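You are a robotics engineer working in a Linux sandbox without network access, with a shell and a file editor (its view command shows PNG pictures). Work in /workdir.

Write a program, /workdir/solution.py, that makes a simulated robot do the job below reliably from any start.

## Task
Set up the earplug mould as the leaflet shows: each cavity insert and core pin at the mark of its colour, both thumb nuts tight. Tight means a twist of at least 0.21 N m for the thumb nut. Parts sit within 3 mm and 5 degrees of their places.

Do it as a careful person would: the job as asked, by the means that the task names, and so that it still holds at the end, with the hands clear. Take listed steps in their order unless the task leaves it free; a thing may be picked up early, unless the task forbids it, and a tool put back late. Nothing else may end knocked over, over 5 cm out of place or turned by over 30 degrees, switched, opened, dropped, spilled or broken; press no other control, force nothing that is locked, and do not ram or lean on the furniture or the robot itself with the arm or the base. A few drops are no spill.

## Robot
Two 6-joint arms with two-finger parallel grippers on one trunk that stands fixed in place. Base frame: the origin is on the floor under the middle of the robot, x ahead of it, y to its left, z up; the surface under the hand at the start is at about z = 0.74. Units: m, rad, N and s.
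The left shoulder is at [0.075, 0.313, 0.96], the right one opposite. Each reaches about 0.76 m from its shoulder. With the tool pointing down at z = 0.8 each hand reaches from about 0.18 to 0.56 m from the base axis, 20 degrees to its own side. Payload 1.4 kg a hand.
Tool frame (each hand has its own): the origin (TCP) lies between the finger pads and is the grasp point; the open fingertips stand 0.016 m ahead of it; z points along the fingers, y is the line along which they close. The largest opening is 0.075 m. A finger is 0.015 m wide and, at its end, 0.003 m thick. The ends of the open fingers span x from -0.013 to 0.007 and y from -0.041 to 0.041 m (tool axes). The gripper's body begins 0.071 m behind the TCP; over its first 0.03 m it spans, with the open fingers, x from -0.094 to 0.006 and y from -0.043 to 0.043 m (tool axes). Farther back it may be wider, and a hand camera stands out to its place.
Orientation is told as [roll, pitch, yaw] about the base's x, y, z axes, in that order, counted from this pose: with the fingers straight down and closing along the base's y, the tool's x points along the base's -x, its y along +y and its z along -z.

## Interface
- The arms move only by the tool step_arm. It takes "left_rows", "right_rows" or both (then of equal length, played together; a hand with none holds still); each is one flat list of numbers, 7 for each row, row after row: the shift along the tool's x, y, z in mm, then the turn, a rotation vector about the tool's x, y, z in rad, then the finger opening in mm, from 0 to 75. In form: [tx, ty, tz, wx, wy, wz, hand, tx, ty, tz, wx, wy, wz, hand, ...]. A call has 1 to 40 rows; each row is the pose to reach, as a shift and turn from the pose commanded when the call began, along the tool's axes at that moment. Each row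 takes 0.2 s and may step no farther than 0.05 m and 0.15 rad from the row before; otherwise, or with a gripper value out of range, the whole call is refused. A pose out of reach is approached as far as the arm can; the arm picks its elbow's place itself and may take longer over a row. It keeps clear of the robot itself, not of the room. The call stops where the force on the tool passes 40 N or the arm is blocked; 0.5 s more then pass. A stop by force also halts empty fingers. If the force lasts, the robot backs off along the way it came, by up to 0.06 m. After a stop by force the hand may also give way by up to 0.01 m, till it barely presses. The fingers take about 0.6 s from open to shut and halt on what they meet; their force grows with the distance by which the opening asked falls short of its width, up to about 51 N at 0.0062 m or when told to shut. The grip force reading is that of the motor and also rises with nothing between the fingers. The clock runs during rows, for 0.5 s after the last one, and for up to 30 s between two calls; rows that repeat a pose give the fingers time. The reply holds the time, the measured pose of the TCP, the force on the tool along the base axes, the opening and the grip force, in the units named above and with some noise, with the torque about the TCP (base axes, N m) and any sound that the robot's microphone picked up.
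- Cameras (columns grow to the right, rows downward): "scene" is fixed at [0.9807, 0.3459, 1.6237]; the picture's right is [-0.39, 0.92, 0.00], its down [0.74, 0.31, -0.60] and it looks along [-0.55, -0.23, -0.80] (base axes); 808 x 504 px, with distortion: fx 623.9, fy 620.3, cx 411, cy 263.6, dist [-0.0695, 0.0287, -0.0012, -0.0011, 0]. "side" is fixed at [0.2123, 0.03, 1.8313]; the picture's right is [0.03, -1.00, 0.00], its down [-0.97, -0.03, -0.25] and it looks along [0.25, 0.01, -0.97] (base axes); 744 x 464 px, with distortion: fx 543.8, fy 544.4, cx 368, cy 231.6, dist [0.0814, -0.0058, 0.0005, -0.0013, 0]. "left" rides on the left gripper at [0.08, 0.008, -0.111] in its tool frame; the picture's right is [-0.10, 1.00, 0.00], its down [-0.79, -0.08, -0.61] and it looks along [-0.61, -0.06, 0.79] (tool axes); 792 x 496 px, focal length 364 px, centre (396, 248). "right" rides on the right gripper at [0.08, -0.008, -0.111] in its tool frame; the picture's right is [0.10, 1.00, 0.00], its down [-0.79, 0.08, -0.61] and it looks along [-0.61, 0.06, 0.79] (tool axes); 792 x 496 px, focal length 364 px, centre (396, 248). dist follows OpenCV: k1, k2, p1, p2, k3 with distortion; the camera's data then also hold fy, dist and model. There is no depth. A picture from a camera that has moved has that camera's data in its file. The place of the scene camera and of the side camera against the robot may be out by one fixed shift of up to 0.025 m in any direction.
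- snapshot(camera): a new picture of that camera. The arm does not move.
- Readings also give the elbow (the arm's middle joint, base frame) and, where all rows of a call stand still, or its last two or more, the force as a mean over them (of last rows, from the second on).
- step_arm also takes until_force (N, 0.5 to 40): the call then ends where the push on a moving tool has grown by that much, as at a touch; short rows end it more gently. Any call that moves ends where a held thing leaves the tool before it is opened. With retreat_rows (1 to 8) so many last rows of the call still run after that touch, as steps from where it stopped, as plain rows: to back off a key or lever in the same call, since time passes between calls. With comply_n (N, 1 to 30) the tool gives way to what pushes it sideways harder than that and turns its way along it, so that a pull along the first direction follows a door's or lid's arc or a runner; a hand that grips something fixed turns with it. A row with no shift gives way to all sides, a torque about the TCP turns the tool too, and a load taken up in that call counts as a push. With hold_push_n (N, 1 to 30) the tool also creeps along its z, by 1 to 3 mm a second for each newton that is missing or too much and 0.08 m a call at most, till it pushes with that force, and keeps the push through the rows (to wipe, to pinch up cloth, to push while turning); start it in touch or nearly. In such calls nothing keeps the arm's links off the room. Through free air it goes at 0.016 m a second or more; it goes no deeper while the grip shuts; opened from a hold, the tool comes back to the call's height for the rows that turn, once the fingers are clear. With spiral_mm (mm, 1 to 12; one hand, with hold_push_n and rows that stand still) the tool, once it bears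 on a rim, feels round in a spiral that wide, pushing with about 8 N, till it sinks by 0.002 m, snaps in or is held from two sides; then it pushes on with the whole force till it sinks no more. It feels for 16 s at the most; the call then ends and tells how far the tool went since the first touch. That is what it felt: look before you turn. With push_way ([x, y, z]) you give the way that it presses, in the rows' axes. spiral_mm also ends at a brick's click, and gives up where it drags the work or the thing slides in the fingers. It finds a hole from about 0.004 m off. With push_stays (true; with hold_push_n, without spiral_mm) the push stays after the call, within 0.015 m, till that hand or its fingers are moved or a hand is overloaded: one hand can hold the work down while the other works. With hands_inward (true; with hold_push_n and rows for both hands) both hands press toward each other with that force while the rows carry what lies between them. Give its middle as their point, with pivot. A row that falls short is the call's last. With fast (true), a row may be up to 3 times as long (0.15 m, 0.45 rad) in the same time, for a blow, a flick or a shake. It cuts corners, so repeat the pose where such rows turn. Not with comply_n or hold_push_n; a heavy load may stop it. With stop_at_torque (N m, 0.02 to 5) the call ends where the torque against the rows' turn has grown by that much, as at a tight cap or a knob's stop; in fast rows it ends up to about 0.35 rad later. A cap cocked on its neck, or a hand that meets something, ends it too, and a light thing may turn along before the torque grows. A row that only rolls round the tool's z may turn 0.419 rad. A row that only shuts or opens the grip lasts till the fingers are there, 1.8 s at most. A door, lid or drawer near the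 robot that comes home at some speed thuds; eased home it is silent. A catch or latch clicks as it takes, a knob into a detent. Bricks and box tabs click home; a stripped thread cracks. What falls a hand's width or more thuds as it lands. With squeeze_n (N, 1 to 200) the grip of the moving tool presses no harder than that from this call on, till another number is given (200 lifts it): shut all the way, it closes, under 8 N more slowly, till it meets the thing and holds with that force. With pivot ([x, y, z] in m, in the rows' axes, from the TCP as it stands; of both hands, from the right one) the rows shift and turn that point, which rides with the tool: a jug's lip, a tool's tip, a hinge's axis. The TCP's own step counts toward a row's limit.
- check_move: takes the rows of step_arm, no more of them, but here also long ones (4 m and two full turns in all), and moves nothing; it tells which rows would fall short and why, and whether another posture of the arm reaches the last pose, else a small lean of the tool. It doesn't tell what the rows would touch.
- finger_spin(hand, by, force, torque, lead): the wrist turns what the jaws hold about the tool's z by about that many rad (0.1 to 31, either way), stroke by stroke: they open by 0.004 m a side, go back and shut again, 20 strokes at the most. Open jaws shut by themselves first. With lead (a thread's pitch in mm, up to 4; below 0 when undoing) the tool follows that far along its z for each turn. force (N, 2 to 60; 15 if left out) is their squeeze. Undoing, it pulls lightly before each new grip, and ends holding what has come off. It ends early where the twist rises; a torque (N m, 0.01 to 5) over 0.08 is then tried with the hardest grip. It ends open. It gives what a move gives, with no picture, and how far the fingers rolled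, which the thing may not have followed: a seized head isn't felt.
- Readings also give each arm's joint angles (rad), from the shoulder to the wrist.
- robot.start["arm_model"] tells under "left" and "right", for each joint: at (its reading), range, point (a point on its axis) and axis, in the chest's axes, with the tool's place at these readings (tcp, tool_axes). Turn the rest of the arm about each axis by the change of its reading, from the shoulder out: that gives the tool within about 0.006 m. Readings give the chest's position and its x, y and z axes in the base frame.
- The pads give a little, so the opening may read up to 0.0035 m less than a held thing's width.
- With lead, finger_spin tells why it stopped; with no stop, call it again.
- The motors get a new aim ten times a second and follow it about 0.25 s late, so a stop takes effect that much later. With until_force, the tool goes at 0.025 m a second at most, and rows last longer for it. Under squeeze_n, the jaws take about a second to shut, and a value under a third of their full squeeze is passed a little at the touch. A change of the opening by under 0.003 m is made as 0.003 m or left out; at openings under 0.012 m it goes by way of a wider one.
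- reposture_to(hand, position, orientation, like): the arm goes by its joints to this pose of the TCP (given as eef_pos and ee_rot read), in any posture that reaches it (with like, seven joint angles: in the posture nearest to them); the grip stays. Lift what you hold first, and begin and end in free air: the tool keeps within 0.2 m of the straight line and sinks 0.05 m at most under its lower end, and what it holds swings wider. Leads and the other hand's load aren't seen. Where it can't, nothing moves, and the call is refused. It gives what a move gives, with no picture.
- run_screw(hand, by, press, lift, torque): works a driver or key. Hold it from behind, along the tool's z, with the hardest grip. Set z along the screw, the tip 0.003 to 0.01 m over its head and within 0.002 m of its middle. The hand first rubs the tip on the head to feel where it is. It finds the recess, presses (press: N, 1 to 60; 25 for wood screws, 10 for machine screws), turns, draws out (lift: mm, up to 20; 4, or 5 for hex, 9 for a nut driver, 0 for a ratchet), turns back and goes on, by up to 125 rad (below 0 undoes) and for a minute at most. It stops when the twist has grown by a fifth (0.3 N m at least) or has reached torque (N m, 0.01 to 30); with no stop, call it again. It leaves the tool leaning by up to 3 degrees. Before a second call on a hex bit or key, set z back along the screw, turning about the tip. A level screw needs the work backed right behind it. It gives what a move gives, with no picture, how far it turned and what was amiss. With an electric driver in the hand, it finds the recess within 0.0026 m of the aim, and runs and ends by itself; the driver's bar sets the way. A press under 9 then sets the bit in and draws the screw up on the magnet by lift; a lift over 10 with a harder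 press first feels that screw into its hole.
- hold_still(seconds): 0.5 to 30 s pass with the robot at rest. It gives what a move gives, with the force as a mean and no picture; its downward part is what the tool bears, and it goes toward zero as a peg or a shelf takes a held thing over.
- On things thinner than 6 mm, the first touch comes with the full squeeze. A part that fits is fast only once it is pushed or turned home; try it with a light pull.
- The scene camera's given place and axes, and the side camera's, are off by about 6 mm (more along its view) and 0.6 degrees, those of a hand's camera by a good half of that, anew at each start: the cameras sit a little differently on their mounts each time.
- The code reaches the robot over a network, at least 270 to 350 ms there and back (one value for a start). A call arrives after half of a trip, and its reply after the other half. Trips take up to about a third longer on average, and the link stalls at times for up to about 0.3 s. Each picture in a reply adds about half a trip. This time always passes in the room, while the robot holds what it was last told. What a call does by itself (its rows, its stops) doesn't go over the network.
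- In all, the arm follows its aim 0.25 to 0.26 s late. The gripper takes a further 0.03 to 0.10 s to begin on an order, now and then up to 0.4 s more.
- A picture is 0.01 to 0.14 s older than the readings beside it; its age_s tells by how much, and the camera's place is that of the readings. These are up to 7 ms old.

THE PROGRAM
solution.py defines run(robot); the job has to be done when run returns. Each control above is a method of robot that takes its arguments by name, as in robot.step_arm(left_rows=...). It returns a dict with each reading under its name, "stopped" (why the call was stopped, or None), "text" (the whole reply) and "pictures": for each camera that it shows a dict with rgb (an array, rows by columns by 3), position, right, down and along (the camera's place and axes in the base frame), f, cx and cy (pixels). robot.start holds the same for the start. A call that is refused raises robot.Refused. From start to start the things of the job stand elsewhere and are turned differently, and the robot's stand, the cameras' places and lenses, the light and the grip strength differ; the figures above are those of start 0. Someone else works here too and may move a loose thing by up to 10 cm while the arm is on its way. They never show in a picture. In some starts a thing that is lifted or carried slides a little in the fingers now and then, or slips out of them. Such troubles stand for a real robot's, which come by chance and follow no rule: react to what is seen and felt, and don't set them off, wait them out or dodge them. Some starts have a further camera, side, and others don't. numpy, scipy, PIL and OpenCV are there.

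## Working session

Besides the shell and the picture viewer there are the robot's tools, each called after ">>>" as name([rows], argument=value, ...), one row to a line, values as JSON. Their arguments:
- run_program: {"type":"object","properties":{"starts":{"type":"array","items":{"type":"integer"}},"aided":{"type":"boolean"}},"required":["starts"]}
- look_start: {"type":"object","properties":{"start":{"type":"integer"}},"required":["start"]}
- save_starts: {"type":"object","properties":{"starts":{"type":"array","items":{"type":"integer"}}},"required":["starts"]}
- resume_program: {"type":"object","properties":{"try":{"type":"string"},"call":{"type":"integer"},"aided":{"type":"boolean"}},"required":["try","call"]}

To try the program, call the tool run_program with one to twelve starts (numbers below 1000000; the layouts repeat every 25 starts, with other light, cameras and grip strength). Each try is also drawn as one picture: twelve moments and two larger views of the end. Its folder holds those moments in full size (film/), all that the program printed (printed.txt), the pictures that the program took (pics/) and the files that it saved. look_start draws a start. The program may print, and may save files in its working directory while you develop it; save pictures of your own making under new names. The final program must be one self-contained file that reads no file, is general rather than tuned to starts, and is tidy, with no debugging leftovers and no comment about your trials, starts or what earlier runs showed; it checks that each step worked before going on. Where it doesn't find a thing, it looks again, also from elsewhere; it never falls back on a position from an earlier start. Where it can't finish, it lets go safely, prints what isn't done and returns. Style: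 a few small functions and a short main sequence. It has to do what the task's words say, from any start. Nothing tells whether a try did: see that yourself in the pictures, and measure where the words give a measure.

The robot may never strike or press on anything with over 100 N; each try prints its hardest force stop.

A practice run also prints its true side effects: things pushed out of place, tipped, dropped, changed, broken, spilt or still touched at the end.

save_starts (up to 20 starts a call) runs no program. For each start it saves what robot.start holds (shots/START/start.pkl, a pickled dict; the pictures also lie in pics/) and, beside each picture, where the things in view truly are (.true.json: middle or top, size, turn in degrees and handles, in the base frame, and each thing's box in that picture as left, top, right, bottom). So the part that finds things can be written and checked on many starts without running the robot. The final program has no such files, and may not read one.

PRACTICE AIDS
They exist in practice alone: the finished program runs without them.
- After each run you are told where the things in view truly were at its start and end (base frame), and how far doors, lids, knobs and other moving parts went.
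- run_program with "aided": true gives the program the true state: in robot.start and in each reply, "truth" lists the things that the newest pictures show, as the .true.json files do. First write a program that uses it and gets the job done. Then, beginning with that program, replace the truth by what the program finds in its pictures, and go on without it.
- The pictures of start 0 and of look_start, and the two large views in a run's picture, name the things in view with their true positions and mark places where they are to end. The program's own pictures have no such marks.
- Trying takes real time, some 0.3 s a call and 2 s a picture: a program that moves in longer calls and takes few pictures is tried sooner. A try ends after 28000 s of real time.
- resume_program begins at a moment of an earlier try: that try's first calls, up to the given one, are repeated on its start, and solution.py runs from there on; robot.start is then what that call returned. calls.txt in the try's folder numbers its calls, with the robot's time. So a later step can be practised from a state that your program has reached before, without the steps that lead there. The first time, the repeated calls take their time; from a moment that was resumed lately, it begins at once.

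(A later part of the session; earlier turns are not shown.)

View /workdir/view/m0.png

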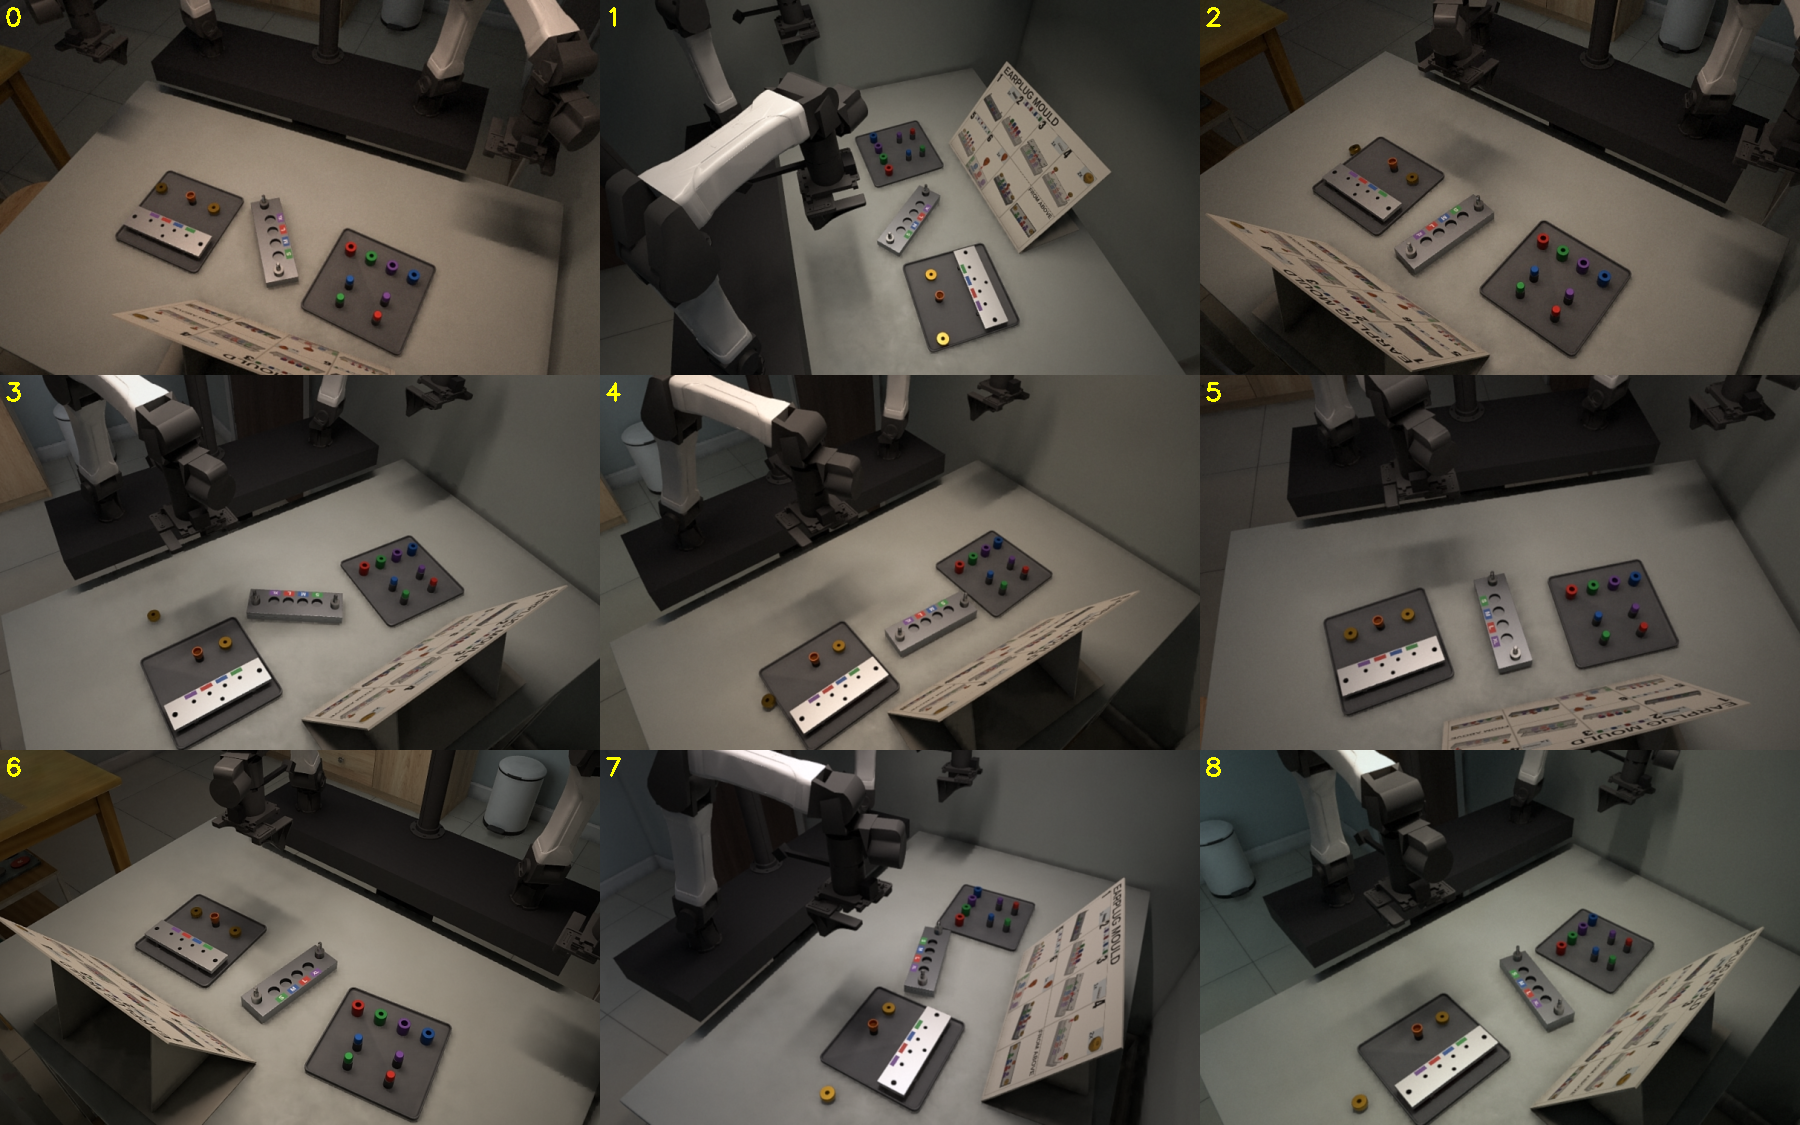

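View /workdir/view/m1.png

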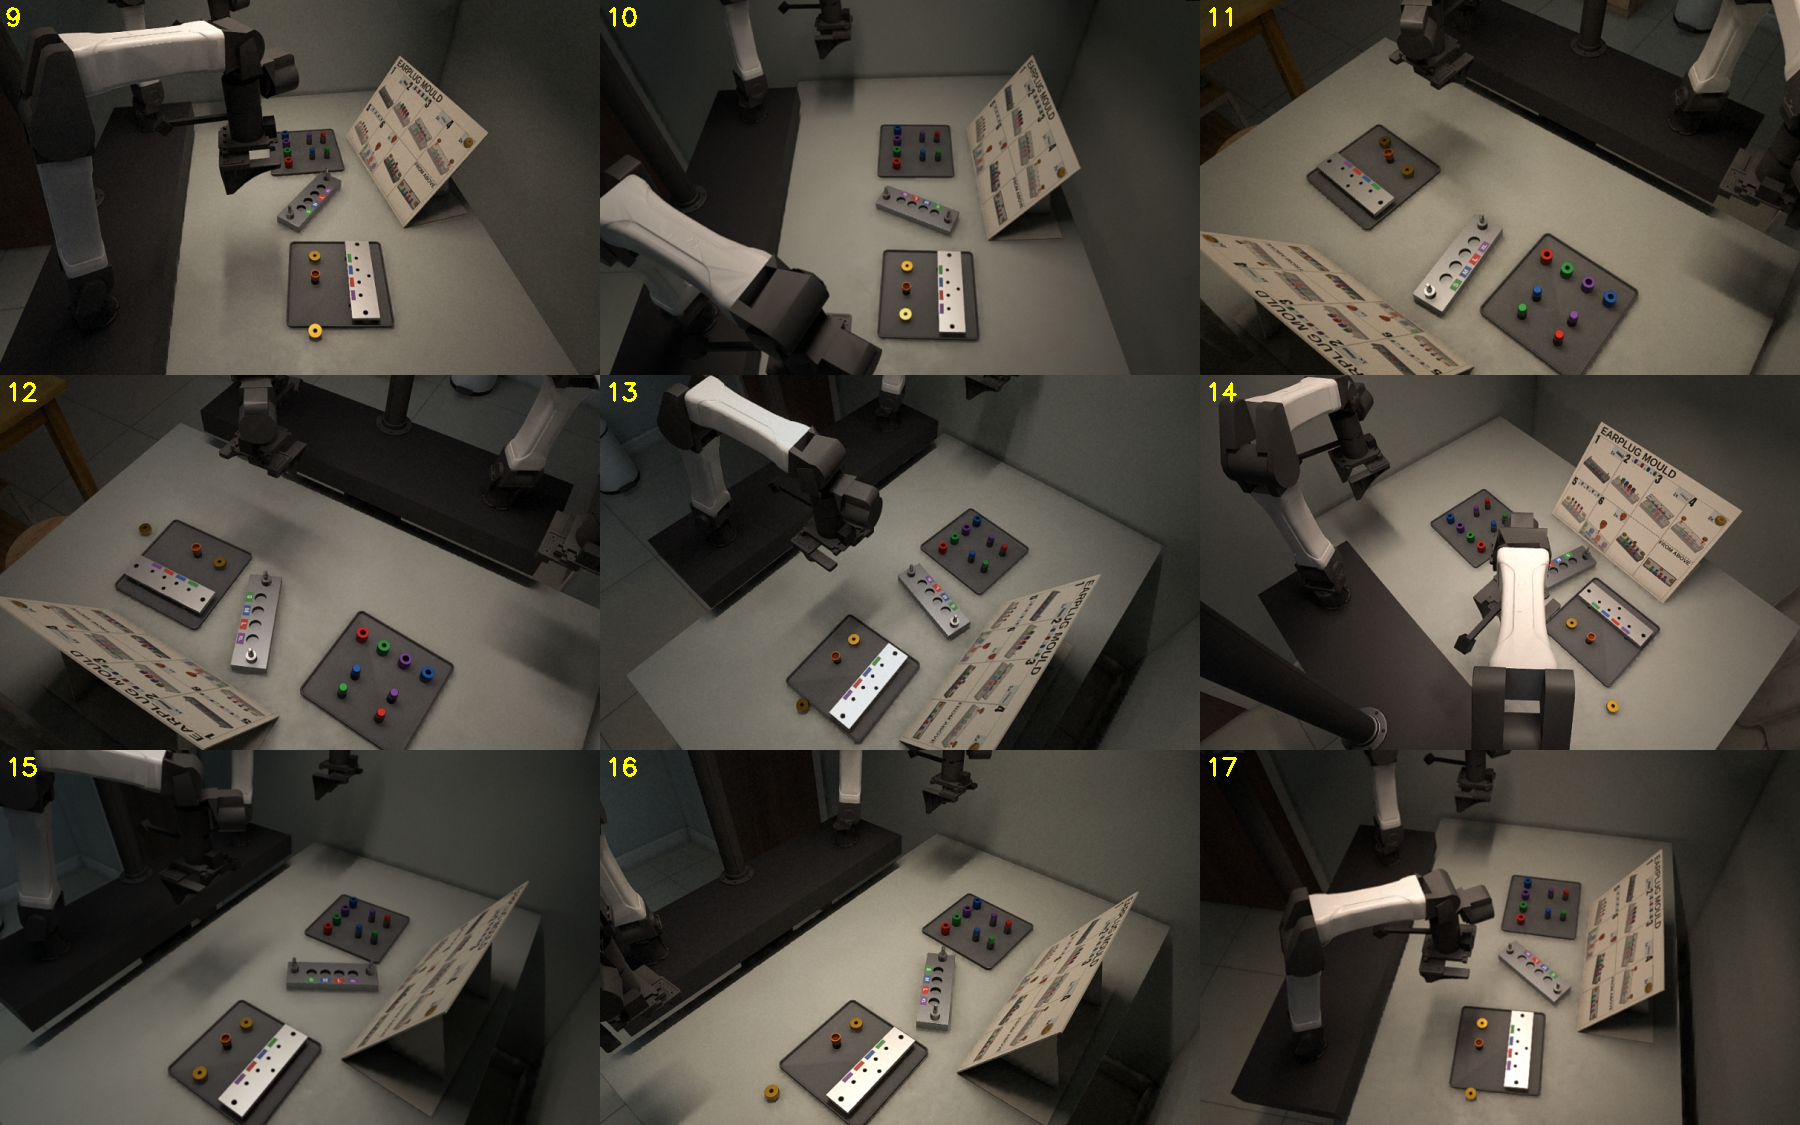

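View /workdir/view/m2.png

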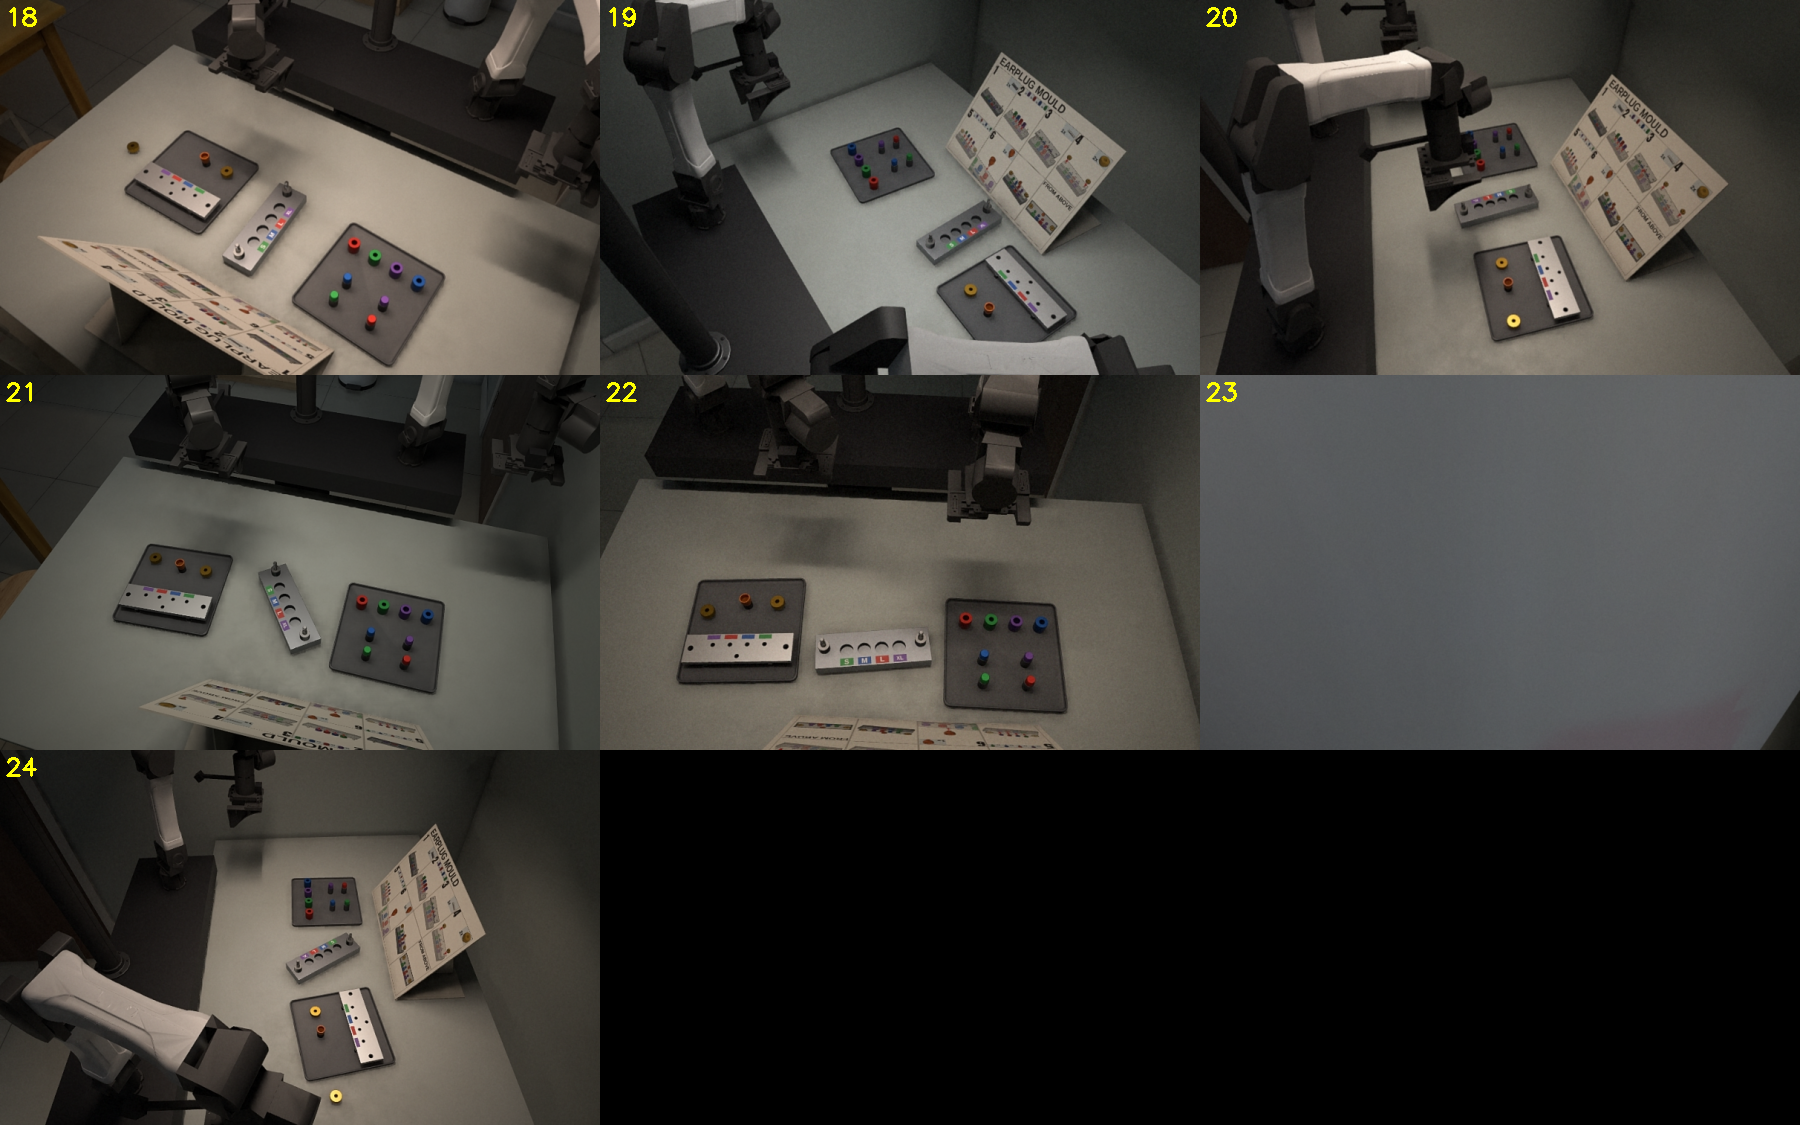

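```bash
cd /workdir; python3 - <<'E'
import pickle, numpy as np, cv2, json
st=pickle.load(open(f'shots/0/start.pkl','rb'))
im=st['pictures']['side']['rgb']
cv2.imwrite('view/a.png',cv2.resize(im[0:280,150:530],None,fx=4,fy=4,interpolation=cv2.INTER_CUBIC)[:,:,::-1])
for s in (6,13,22):
    t=json.load(open(f'/workdir/shots/{s}/pics/000_scene.true.json'))['things']
    print([ (x['name'],x['centre'],x['size'],x['yaw'],x['tilt']) for x in t if x['name'] not in ('cavity insert','core pin')])
for s in range(25):
    t=json.load(open(f'/workdir/shots/{s}/pics/000_side.true.json'))['things']
    print(s,[ (x['centre'],x['tilt']) for x in t if x['name'] in ('thumb nut','filling nozzle')])
E
```

```text
[('mould bolster', [0.49, -0.007, 0.773], [0.21, 0.068, 0.066], 172.0, 0), ('mould lid plate', [0.561, -0.252, 0.761], [0.2, 0.056, 0.01], -85.0, 0), ('filling nozzle', [0.461, -0.26, 0.76], [0.02, 0.02, 0.029], -85.0, 0), ('thumb nut', [0.456, -0.2, 0.752], [0.028, 0.028, 0.016], -85.0, 0), ('thumb nut', [0.466, -0.32, 0.752], [0.028, 0.028, 0.016], -85.0, 0), ('plate tray', [0.511, -0.256, 0.748], [0.22, 0.22, 0.016], -85.0, 0), ('insert tray', [0.503, 0.224, 0.754], [0.22, 0.22, 0.028], -79.0, 0), ('leaflet', [0.78, -0.142, 0.873], [0.42, 0.193, 0.265], -87.0, 0)]
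[('mould bolster', [0.53, -0.05, 0.773], [0.21, 0.068, 0.066], 165.0, 0), ('mould lid plate', [0.563, -0.311, 0.761], [0.2, 0.056, 0.01], -86.0, 0), ('filling nozzle', [0.463, -0.317, 0.76], [0.02, 0.02, 0.029], -86.0, 0), ('thumb nut', [0.459, -0.257, 0.752], [0.028, 0.028, 0.016], -86.0, 0), ('thumb nut', [0.484, -0.436, 0.75], [0.028, 0.028, 0.016], 123.0, 16), ('plate tray', [0.513, -0.314, 0.748], [0.22, 0.22, 0.016], -86.0, 0), ('insert tray', [0.512, 0.161, 0.754], [0.22, 0.22, 0.028], -96.0, 0), ('leaflet', [0.772, -0.142, 0.873], [0.42, 0.193, 0.265], -88.0, 0)]
[('mould bolster', [0.534, 0.092, 0.773], [0.21, 0.068, 0.066], 98.0, 0), ('mould lid plate', [0.551, -0.155, 0.761], [0.2, 0.056, 0.01], -85.0, 0), ('filling nozzle', [0.451, -0.163, 0.76], [0.02, 0.02, 0.029], -85.0, 0), ('thumb nut', [0.446, -0.104, 0.752], [0.028, 0.028, 0.016], -85.0, 0), ('thumb nut', [0.475, -0.237, 0.752], [0.028, 0.028, 0.016], -43.0, 0), ('insert tray', [0.52, 0.335, 0.754], [0.22, 0.22, 0.028], -90.0, 0), ('plate tray', [0.501, -0.159, 0.748], [0.22, 0.22, 0.016], -85.0, 0), ('leaflet', [0.754, 0.182, 0.873], [0.42, 0.193, 0.265], -89.0, 0)]
0 [([0.466, -0.143, 0.76], 0), ([0.468, -0.083, 0.752], 0), ([0.463, -0.23, 0.752], 0)]
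1 [([0.469, -0.242, 0.76], 0), ([0.47, -0.182, 0.752], 0), ([0.443, -0.333, 0.752], 0)]
2 [([0.468, -0.24, 0.76], 0), ([0.47, -0.179, 0.752], 0), ([0.479, -0.36, 0.75], 17)]
3 [([0.47, -0.265, 0.76], 0), ([0.47, -0.205, 0.752], 0), ([0.317, -0.31, 0.748], 0)]
4 [([0.47, -0.215, 0.76], 0), ([0.47, -0.155, 0.752], 0), ([0.489, -0.336, 0.75], 16)]
5 [([0.457, -0.269, 0.76], 0), ([0.447, -0.21, 0.752], 0), ([0.468, -0.328, 0.752], 0)]
6 [([0.461, -0.26, 0.76], 0), ([0.456, -0.2, 0.752], 0), ([0.466, -0.32, 0.752], 0)]
7 [([0.454, -0.255, 0.76], 0), ([0.454, -0.195, 0.752], 0), ([0.456, -0.415, 0.748], 0)]
8 [([0.433, -0.354, 0.76], 0), ([0.433, -0.294, 0.752], 0), ([0.482, -0.516, 0.748], 0)]
9 [([0.459, -0.214, 0.76], 0), ([0.468, -0.155, 0.752], 0), ([0.439, -0.332, 0.75], 17)]
10 [([0.464, -0.207, 0.76], 0), ([0.469, -0.147, 0.752], 0), ([0.459, -0.267, 0.752], 0)]
11 [([0.45, -0.21, 0.76], 0), ([0.454, -0.15, 0.752], 0), ([0.421, -0.255, 0.752], 0)]
12 [([0.463, -0.219, 0.76], 0), ([0.46, -0.159, 0.752], 0), ([0.472, -0.368, 0.748], 0)]
13 [([0.463, -0.317, 0.76], 0), ([0.459, -0.257, 0.752], 0), ([0.484, -0.436, 0.75], 16)]
14 [([0.467, -0.153, 0.76], 0), ([0.465, -0.093, 0.752], 0), ([0.383, -0.296, 0.748], 0)]
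15 [([0.47, -0.215, 0.76], 0), ([0.47, -0.155, 0.752], 0), ([0.475, -0.294, 0.752], 0)]
16 [([0.47, -0.165, 0.76], 0), ([0.47, -0.105, 0.752], 0), ([0.452, -0.321, 0.748], 0)]
17 [([0.42, -0.191, 0.76], 0), ([0.416, -0.131, 0.752], 0), ([0.424, -0.311, 0.75], 17)]
18 [([0.432, -0.19, 0.76], 0), ([0.432, -0.13, 0.752], 0), ([0.485, -0.369, 0.748], 0)]
19 [([0.47, -0.165, 0.76], 0), ([0.47, -0.105, 0.752], 0), ([0.485, -0.326, 0.748], 0)]
20 [([0.441, -0.242, 0.76], 0), ([0.442, -0.182, 0.752], 0), ([0.43, -0.324, 0.752], 0)]
21 [([0.461, -0.167, 0.76], 0), ([0.457, -0.107, 0.752], 0), ([0.452, -0.239, 0.752], 0)]
22 [([0.451, -0.163, 0.76], 0), ([0.446, -0.104, 0.752], 0), ([0.475, -0.237, 0.752], 0)]
23 [([0.517, -0.165, 0.76], 0), ([0.514, -0.105, 0.752], 0), ([0.528, -0.251, 0.752], 0)]
24 [([0.465, -0.155, 0.76], 0), ([0.456, -0.096, 0.752], 0), ([0.487, -0.311, 0.748], 0)]
```

View /workdir/view/a.png

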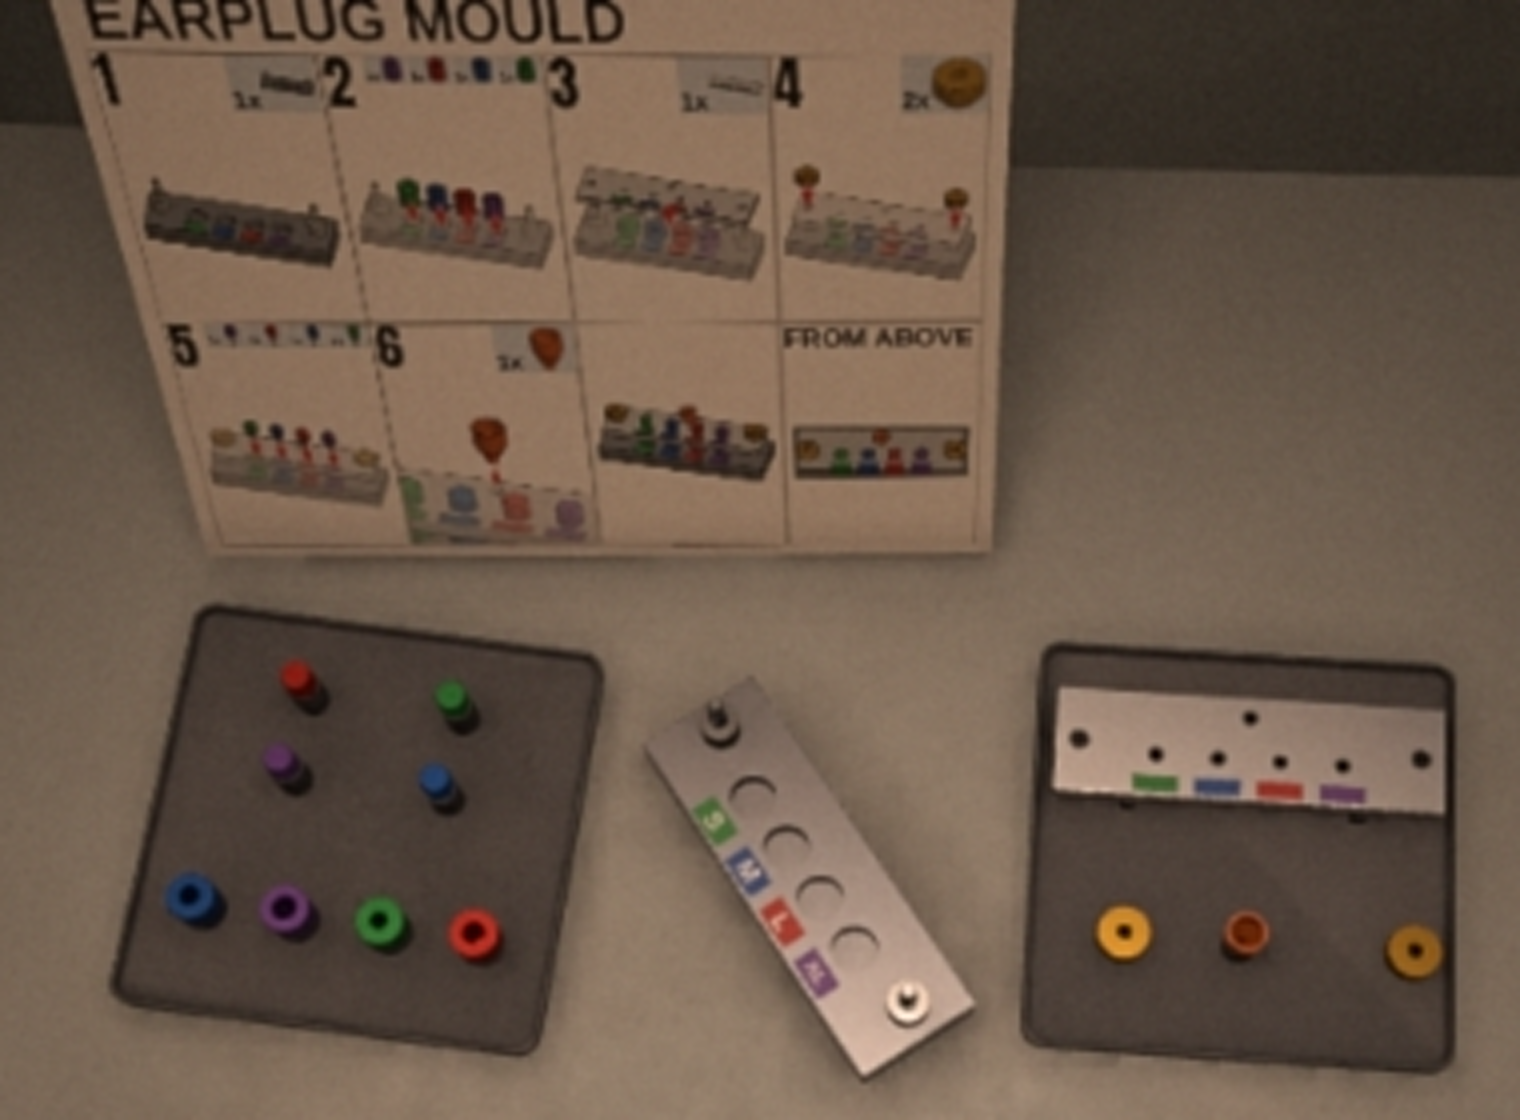

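```bash
cd /workdir; cat > dev/kin.py <<'E'
import numpy as np
from scipy.spatial.transform import Rotation as Rot
DOWN = np.diag([-1.0, 1.0, -1.0])
def rot(v): return Rot.from_rotvec(v).as_matrix()
def rotvec(R): return Rot.from_matrix(R).as_rotvec()
def pose(R, p):
    T = np.eye(4); T[:3,:3]=R; T[:3,3]=p; return T
class Chain:
    def __init__(s, start, side):
        m = start['arm_model'][side]
        k = [0,1,3,4,5,6]
        s.at = np.array(m['at'])[k]; s.range=np.array(m['range'])[k]
        s.point = np.array(m['point'])[k]+start['chest position']
        s.axis = np.array(m['axis'])[k]; s.axis/=np.linalg.norm(s.axis,axis=1)[:,None]
        s.tool = pose(Rot.from_matrix(np.array(m['tool_axes']).T).as_matrix(), np.array(m['tcp'])+start['chest position'])
    def fk(s,q,jac=False):
        T=np.eye(4); ax=[];pt=[]
        for a,p,d in zip(s.axis,s.point,q-s.at):
            ax.append(T[:3,:3]@a); pt.append(T[:3,:3]@p+T[:3,3])
            R=rot(a*d); T=T@pose(R,p-R@p)
        T=T@s.tool
        if not jac: return T
        ax=np.array(ax);pt=np.array(pt)
        return T,np.vstack([np.cross(ax,T[:3,3]-pt).T,ax.T]),pt
    def ik(s,T,q=None,n=60):
        q=(s.at if q is None else q).copy()
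        for i in range(n):
            C,J,_=s.fk(q,True)
            e=np.r_[T[:3,3]-C[:3,3],rotvec(T[:3,:3]@C[:3,:3].T)]
            w=np.array([1,1,1,.2,.2,.2])
            if np.linalg.norm(e*w)<1e-5: break
            A=J*w[:,None]
            d=np.linalg.solve(A.T@A+1e-5*np.eye(6),A.T@(e*w))
            q=np.clip(q+d/max(1,np.abs(d).max()/0.3),s.range[:,0],s.range[:,1])
        return q,np.linalg.norm(e*w)
def lean(yaw,tilt,roll=0):
    return rot([0,0,yaw])@rot([0,-tilt,0])@rot([roll,0,0])@DOWN
E
cat > dev/reach.py <<'E'
import sys; sys.path.insert(0,'dev')
from kin import *
import pickle,json
np.set_printoptions(precision=3,suppress=True,linewidth=150)
st=pickle.load(open('shots/0/start.pkl','rb'))
C={s:Chain(st,s) for s in('left','right')}
c=C['left']
print(c.fk(c.at))
for z in (0.76,0.80,0.85):
  for tilt in (0,10,20,30,40,50,60):
    out=[]
    for dyaw in (0,30,60,90):
        q=c.at;best=None
        for r in np.arange(0.3,0.8,0.01):
            q,e=c.ik(pose(lean(np.radians(dyaw),np.radians(tilt)),[0.06+r,0.3,z]),q)
            if e<1e-4 and q[2]<2.8 and q[2]>0.25: best=(round(r,2),q.copy())
        out.append(best[0] if best else None)
        if dyaw==0: qq=best[1]
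    print(z,tilt,out,qq)
for s in range(25):
    t=json.load(open(f'/workdir/shots/{s}/pics/000_side.true.json'))['things']
    b=[x for x in t if x['name']=='mould bolster'][0]
    a=np.radians(b['yaw']);u=np.array([np.cos(a),np.sin(a)]);p=np.array(b['centre'][:2])
    L=np.array([.06,.3]);R=np.array([.06,-.3])
    d=lambda o,k:np.linalg.norm(p+k*u-o)
    lf=[x for x in t if x['name']=='leaflet']
    print(s,b['yaw'],'pockets L',np.array([d(L,k) for k in(-.048,.048)]),'centre R %.3f'%d(R,0),'studs L',np.array([d(L,k) for k in(-.085,.085)]),'R',np.array([d(R,k) for k in(-.085,.085)]), [(x['centre'],x['yaw']) for x in lf])
E
python3 dev/reach.py
```

```text
[[-1.    -0.011 -0.014  0.233]
 [-0.011  1.     0.004  0.497]
 [ 0.014  0.004 -1.     0.962]
 [ 0.     0.     0.     1.   ]]
0.76 0 [np.float64(0.49), np.float64(0.49), np.float64(0.51), np.float64(0.53)] [0.    1.441 0.345 1.355 1.571 0.   ]
0.76 10 [np.float64(0.53), np.float64(0.53), np.float64(0.53), np.float64(0.53)] [0.    1.383 0.447 1.137 1.571 0.   ]
0.76 20 [np.float64(0.57), np.float64(0.57), np.float64(0.55), np.float64(0.53)] [0.    1.348 0.532 0.913 1.571 0.   ]
0.76 30 [np.float64(0.61), np.float64(0.6), np.float64(0.57), np.float64(0.52)] [0.    1.346 0.58  0.693 1.571 0.   ]
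0.76 40 [np.float64(0.65), np.float64(0.64), np.float64(0.59), np.float64(0.52)] [0.    1.387 0.567 0.49  1.571 0.   ]
0.76 50 [np.float64(0.69), np.float64(0.67), np.float64(0.6), np.float64(0.5)] [0.    1.509 0.412 0.347 1.571 0.   ]
0.76 60 [np.float64(0.72), np.float64(0.69), np.float64(0.62), np.float64(0.48)] [0.    1.602 0.342 0.15  1.571 0.   ]
0.8 0 [np.float64(0.48), np.float64(0.49), np.float64(0.5), np.float64(0.52)] [0.    1.264 0.544 1.334 1.571 0.   ]
0.8 10 [np.float64(0.52), np.float64(0.52), np.float64(0.52), np.float64(0.52)] [0.    1.236 0.585 1.147 1.571 0.   ]
0.8 20 [np.float64(0.57), np.float64(0.56), np.float64(0.54), np.float64(0.52)] [0.    1.361 0.347 1.085 1.571 0.   ]
0.8 30 [np.float64(0.61), np.float64(0.6), np.float64(0.56), np.float64(0.52)] [0.    1.32  0.473 0.825 1.571 0.   ]
0.8 40 [np.float64(0.65), np.float64(0.63), np.float64(0.58), np.float64(0.51)] [0.    1.342 0.499 0.603 1.571 0.   ]
0.8 50 [np.float64(0.69), np.float64(0.67), np.float64(0.6), np.float64(0.5)] [0.    1.447 0.381 0.441 1.571 0.   ]
0.8 60 [np.float64(0.72), np.float64(0.69), np.float64(0.62), np.float64(0.47)] [0.    1.481 0.431 0.183 1.571 0.   ]
0.85 0 [np.float64(0.47), np.float64(0.48), np.float64(0.49), np.float64(0.51)] [0.    1.172 0.529 1.441 1.571 0.   ]
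0.85 10 [np.float64(0.51), np.float64(0.51), np.float64(0.51), np.float64(0.51)] [0.    1.147 0.562 1.258 1.571 0.   ]
0.85 20 [np.float64(0.56), np.float64(0.55), np.float64(0.53), np.float64(0.51)] [0.    1.284 0.302 1.207 1.571 0.   ]
0.85 30 [np.float64(0.6), np.float64(0.59), np.float64(0.55), np.float64(0.51)] [0.    1.212 0.49  0.916 1.571 0.   ]
0.85 40 [np.float64(0.64), np.float64(0.62), np.float64(0.57), np.float64(0.5)] [0.    1.212 0.561 0.671 1.571 0.   ]
0.85 50 [np.float64(0.68), np.float64(0.66), np.float64(0.59), np.float64(0.48)] [0.    1.268 0.546 0.456 1.571 0.   ]
0.85 60 [np.float64(0.72), np.float64(0.69), np.float64(0.61), None] [0.    1.459 0.278 0.358 1.571 0.   ]
0 -145.0 pockets L [0.509 0.464] centre R 0.576 studs L [0.53  0.451] R [0.661 0.492] []
1 40.0 pockets L [0.507 0.528] centre R 0.500 studs L [0.504 0.541] R [0.416 0.585] []
2 -12.0 pockets L [0.534 0.623] centre R 0.558 studs L [0.5   0.658] R [0.498 0.623] []
3 -126.0 pockets L [0.519 0.524] centre R 0.485 studs L [0.522 0.531] R [0.565 0.406] []
4 -97.0 pockets L [0.535 0.568] centre R 0.599 studs L [0.526 0.585] R [0.659 0.545] []
5 4.0 pockets L [0.509 0.582] centre R 0.519 studs L [0.483 0.612] R [0.446 0.595] []
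6 172.0 pockets L [0.571 0.486] centre R 0.520 studs L [0.605 0.455] R [0.586 0.461] [([0.78, -0.142, 0.873], -87.0)]
7 -76.0 pockets L [0.475 0.551] centre R 0.491 studs L [0.448 0.582] R [0.528 0.467] []
8 -16.0 pockets L [0.551 0.637] centre R 0.491 studs L [0.518 0.671] R [0.43  0.558] []
9 48.0 pockets L [0.498 0.515] centre R 0.542 studs L [0.497 0.526] R [0.459 0.626] []
10 151.0 pockets L [0.572 0.476] centre R 0.548 studs L [0.609 0.44 ] R [0.589 0.518] []
11 -174.0 pockets L [0.584 0.5  ] centre R 0.635 studs L [0.618 0.469] R [0.708 0.564] []
12 25.0 pockets L [0.54  0.592] centre R 0.559 studs L [0.524 0.614] R [0.475 0.644] []
13 165.0 pockets L [0.631 0.542] centre R 0.532 studs L [0.666 0.508] R [0.597 0.474] [([0.772, -0.142, 0.873], -88.0)]
14 168.0 pockets L [0.607 0.514] centre R 0.601 studs L [0.643 0.479] R [0.662 0.546] []
15 32.0 pockets L [0.516 0.566] centre R 0.606 studs L [0.499 0.589] R [0.522 0.691] []
16 -60.0 pockets L [0.495 0.573] centre R 0.620 studs L [0.467 0.604] R [0.637 0.613] []
17 144.0 pockets L [0.579 0.484] centre R 0.579 studs L [0.616 0.447] R [0.61  0.559] []
18 -179.0 pockets L [0.564 0.483] centre R 0.554 studs L [0.596 0.453] R [0.625 0.487] []
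19 3.0 pockets L [0.515 0.597] centre R 0.593 studs L [0.485 0.63 ] R [0.523 0.667] []
20 -175.0 pockets L [0.551 0.479] centre R 0.507 studs L [0.58  0.454] R [0.582 0.436] []
21 37.0 pockets L [0.458 0.504] centre R 0.597 studs L [0.444 0.526] R [0.512 0.681] []
22 98.0 pockets L [0.544 0.494] centre R 0.615 studs L [0.567 0.478] R [0.575 0.664] [([0.754, 0.182, 0.873], -89.0)]
23 7.0 pockets L [0.469 0.554] centre R 0.640 studs L [0.437 0.588] R [0.572 0.712] []
24 -150.0 pockets L [0.512 0.46 ] centre R 0.574 studs L [0.535 0.444] R [0.657 0.491] []
```

```bash
cd /workdir; cat > dev/base.py <<'E'
import sys, pickle, time
sys.path.insert(0,'/workdir/dev')
from kin import *
np.set_printoptions(precision=4,suppress=True,linewidth=170)
class Log:
    """records every call"""
    def __init__(s,robot):
        s.r=robot; s.start=robot.start; s.Refused=robot.Refused; s.log=[('start',{},robot.start)]
    def __getattr__(s,n):
        f=getattr(s.r,n)
        def g(**k):
            out=f(**k); s.log.append((n,k,out)); return out
        return g
    def save(s): pickle.dump(s.log,open('log.pkl','wb'))
def read_pose(r,side):
    return pose(Rot.from_euler('xyz',r[side+'_ee_rot']).as_matrix()@DOWN,r[side+'_eef_pos'])
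class Arm:
    def __init__(s,robot,side):
        s.r=robot;s.side=side;s.last=robot.start;s.chain=Chain(robot.start,side)
        s.cmd=read_pose(robot.start,side);s.gap=75
    @property
    def T(s): return read_pose(s.last,s.side)
    @property
    def q(s): return np.array(s.last[s.side+'_joint angles'])[[0,1,3,4,5,6]]
    def go(s,T,gap=None,step=0.03,turn=0.12,hold=0,**k):
        if gap is not None: s.gap=gap
        D=np.linalg.inv(s.cmd)@T
        w=rotvec(D[:3,:3]);t=D[:3,3]
        n=int(max(1,np.ceil(np.linalg.norm(t)/step),np.ceil(np.linalg.norm(w)/turn)))
        rows=[]
        for a in list(np.arange(1,n+1)/n)+[1]*hold: rows+=[*(t*a*1000),*(w*a),s.gap]
        s.last=s.r.step_arm(**{s.side+'_rows':[float(x) for x in rows]},**k)
        s.cmd=T.copy()
        return s.last
    def err(s):
        T=s.T
        return np.r_[(T[:3,3]-s.cmd[:3,3])*1000,np.degrees(rotvec(T[:3,:3]@s.cmd[:3,:3].T))].round(2)
    def snap(s):
        s.last=s.r.snapshot(camera=s.side); return s.last['pictures'][s.side]
def P(x,y,z,yaw=0,tilt=0,roll=0): return pose(lean(np.radians(yaw),np.radians(tilt),np.radians(roll)),[x,y,z])
E
cat > solution.py <<'E'
import sys, os
sys.path.insert(0,'/workdir/dev')
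print(os.getcwd(), os.path.exists('/workdir/dev/base.py'))
from base import *
def run(robot):
    robot=Log(robot)
    L=Arm(robot,'left');R=Arm(robot,'right')
    t0=time.time()
    r=L.go(P(.40,.30,.95)); print(r['text']); print(r.keys(), r['pictures'].keys(), L.err(), time.time()-t0)
    L.snap(); print(L.last['text']); print(time.time()-t0)
    for p in [(.50,.30,.85,0,10),(.44,.294,.81,0,20),(.49,.27,.81,0,50),(.56,.28,.90,0,60),(.45,.12,.90,-30,10),(.48,.09,.83,-35,10),(.45,.12,.82,-45,50),(.35,.35,.95,0,0)]:
        L.go(P(*p)); print(p,L.err(),L.q,L.last['stopped'],L.last['left_ft_force']); L.snap()
    for p in [(.40,-.20,.95,0,0),(.53,-.15,.84,10,15),(.45,-.12,.81,10,20),(.42,-.13,.79,10,55),(.50,-.15,.82,10,55),(.47,.04,.83,40,40),(.55,0.08,.93,20,55)]:
        R.go(P(*p)); print(p,R.err(),R.q,R.last['stopped'],R.last['right_ft_force']); R.snap()
    print(robot.check_move(right_rows=[0,0,300,0,0,0,75])['text'])
    print(time.time()-t0)
    robot.save()
E
```

```text
(no output)
```

>>> run_program(starts=[0], aided=true)

```text
start 0: the program ran to its end; ended at 41 s after 33 calls; force stops 0; side effects: none; picture: runs/003_start0/film.png
truly, at the start (base frame, m): mould bolster middle [0.492, 0.081, 0.773], turned -145.0 degrees; cavity insert middle [0.457, 0.294, 0.758], turned -96.0 degrees; core pin middle [0.575, 0.267, 0.764], turned -96.0 degrees; cavity insert middle [0.466, 0.39, 0.758], turned -96.0 degrees; core pin middle [0.53, 0.271, 0.764], turned -96.0 degrees; cavity insert middle [0.452, 0.246, 0.758], turned -96.0 degrees; core pin middle [0.583, 0.346, 0.764], turned -96.0 degrees; cavity insert middle [0.462, 0.342, 0.758], turned -96.0 degrees; core pin middle [0.538, 0.351, 0.764], turned -96.0 degrees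; mould lid plate middle [0.566, -0.146, 0.761], turned -92.0 degrees; filling nozzle middle [0.466, -0.143, 0.76], turned -92.0 degrees; thumb nut middle [0.468, -0.083, 0.752], turned -92.0 degrees; thumb nut middle [0.463, -0.23, 0.752], turned -58.0 degrees; insert tray middle [0.514, 0.313, 0.754], turned -96.0 degrees; plate tray middle [0.516, -0.144, 0.748], turned -92.0 degrees
truly, at the end (base frame, m): mould bolster middle [0.492, 0.081, 0.773], turned -145.0 degrees; cavity insert middle [0.457, 0.294, 0.758], turned -96.0 degrees; core pin middle [0.575, 0.267, 0.764], turned -96.0 degrees; cavity insert middle [0.466, 0.39, 0.758], turned -96.0 degrees; core pin middle [0.53, 0.271, 0.764], turned -96.0 degrees; cavity insert middle [0.452, 0.246, 0.758], turned -96.0 degrees; core pin middle [0.583, 0.346, 0.764], turned -96.0 degrees; cavity insert middle [0.462, 0.342, 0.758], turned -96.0 degrees; core pin middle [0.538, 0.351, 0.764], turned -96.0 degrees; mould lid plate middle [0.566, -0.146, 0.761], turned -92.0 degrees; filling nozzle middle [0.466, -0.143, 0.76], turned -92.0 degrees; thumb nut middle [0.468, -0.083, 0.752], turned -92.0 degrees; thumb nut middle [0.463, -0.23, 0.752], turned -58.0 degrees; insert tray middle [0.514, 0.313, 0.754], turned -96.0 degrees; leaflet middle [0.767, 0.204, 0.873], turned -87.0 degrees; plate tray middle [0.516, -0.144, 0.748], turned -92.0 degrees
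eft_elbow', 'right_eef_pos', 'right_ee_rot', 'right_ft_force', 'right_wrist_torque', 'right_finger_gap', 'right_grasp_force', 'right_joint angles', 'right_elbow', "left joints allow a turn about the tool's z of", 'chest position', 'chest axes', 'truth', 'pictures']) dict_keys([]) [ 0.9   1.2  -0.6  -0.01 -0.92 -1.2 ] 0.4728243350982666
taken
0.9253993034362793
(0.5, 0.3, 0.85, 0, 10) [-10.     0.8    1.6    0.     1.81  -0.29] [-0.002  0.724  1.337  0.937  1.569 -0.007] None [-6.8, 0.7, -1.9]
(0.44, 0.294, 0.81, 0, 20) [-15.5    1.7   -7.5   -0.2    4.53  -0.59] [0.01  0.469 1.976 0.424 1.569 0.002] None [3.9, 0.8, -1.2]
(0.49, 0.27, 0.81, 0, 50) [-4.4   1.2  -2.3   0.29  2.38 -0.73] [ 0.086  0.41   2.318 -0.415  1.628  0.045] None [1.9, 0.3, 0.5]
(0.56, 0.28, 0.9, 0, 60) [ -1.3   -1.9  -12.2   -0.12   0.7    0.49] [ 0.059  0.379  2.103 -0.375  1.628  0.037] None [-0.5, -1.5, -2.7]
(0.45, 0.12, 0.9, -30, 10) [ 7.1   0.    3.   -0.68 -2.8   1.17] [ 0.433  0.625  1.292  1.     1.569 -0.072] None [-5.8, 1.6, -0.8]
(0.48, 0.09, 0.83, -35, 10) [-5.    8.3   2.9   1.05  0.84  1.43] [ 0.461  0.867  1.157  0.965  1.559 -0.124] None [-6.0, 3.8, -0.8]
(0.45, 0.12, 0.82, -45, 50) [-12.4    4.6  -19.5    2.6    5.01   1.49] [ 0.344  0.426  2.271 -0.284  1.265 -0.286] None [3.4, -2.2, -1.9]
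(0.35, 0.35, 0.95, 0, 0) [ 4.1  -4.5  -1.7  -0.6  -2.4  -1.33] [-0.14   0.232  1.686  1.185  1.553 -0.162] None [-4.7, -0.2, -1.8]
(0.4, -0.2, 0.95, 0, 0) [ 1.8  -1.7   0.8   0.12 -1.03  1.09] [0.253 0.48  1.34  1.304 1.573 0.232] None [-6.0, -1.9, -2.3]
(0.53, -0.15, 0.84, 10, 15) [-10.    -3.8    1.4    0.59   1.94  -1.41] [0.3   0.871 1.119 0.923 1.59  0.15 ] None [-7.7, -2.1, -1.5]
(0.45, -0.12, 0.81, 10, 20) [ -8.1   -4.4  -11.8   -0.8    3.7    1.08] [0.433 0.648 1.702 0.518 1.639 0.23 ] None [5.2, 1.7, -0.9]
(0.42, -0.13, 0.79, 10, 55) [-5.8  -2.1  -5.3  -0.02  3.36  0.25] [ 0.532  0.436  2.517 -0.686  1.84   0.232] None [1.5, -1.3, 2.2]
(0.5, -0.15, 0.82, 10, 55) [ 4.8  -0.1  13.9   1.43 -2.92 -1.53] [ 0.379  0.452  2.264 -0.578  1.758  0.136] None [-3.6, -1.5, 1.8]
(0.47, 0.04, 0.83, 40, 40) [ 6.7   0.1  11.4   1.82 -2.5  -1.88] [0.689 0.67  1.635 0.084 1.588 0.014] None [-4.0, -2.4, 1.0]
(0.55, 0.08, 0.93, 20, 55) [ 2.4  -1.8  13.4   1.08 -1.44  1.39] [0.716 0.756 1.206 0.216 1.85  0.199] None [-5.7, -5.7, -0.8]
right hand would fall short: row 1 (row 1: the arm is stretched; short by 0.205 m and 0.0 rad; no clear posture reaches the last pose from here)
14.27983283996582
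```

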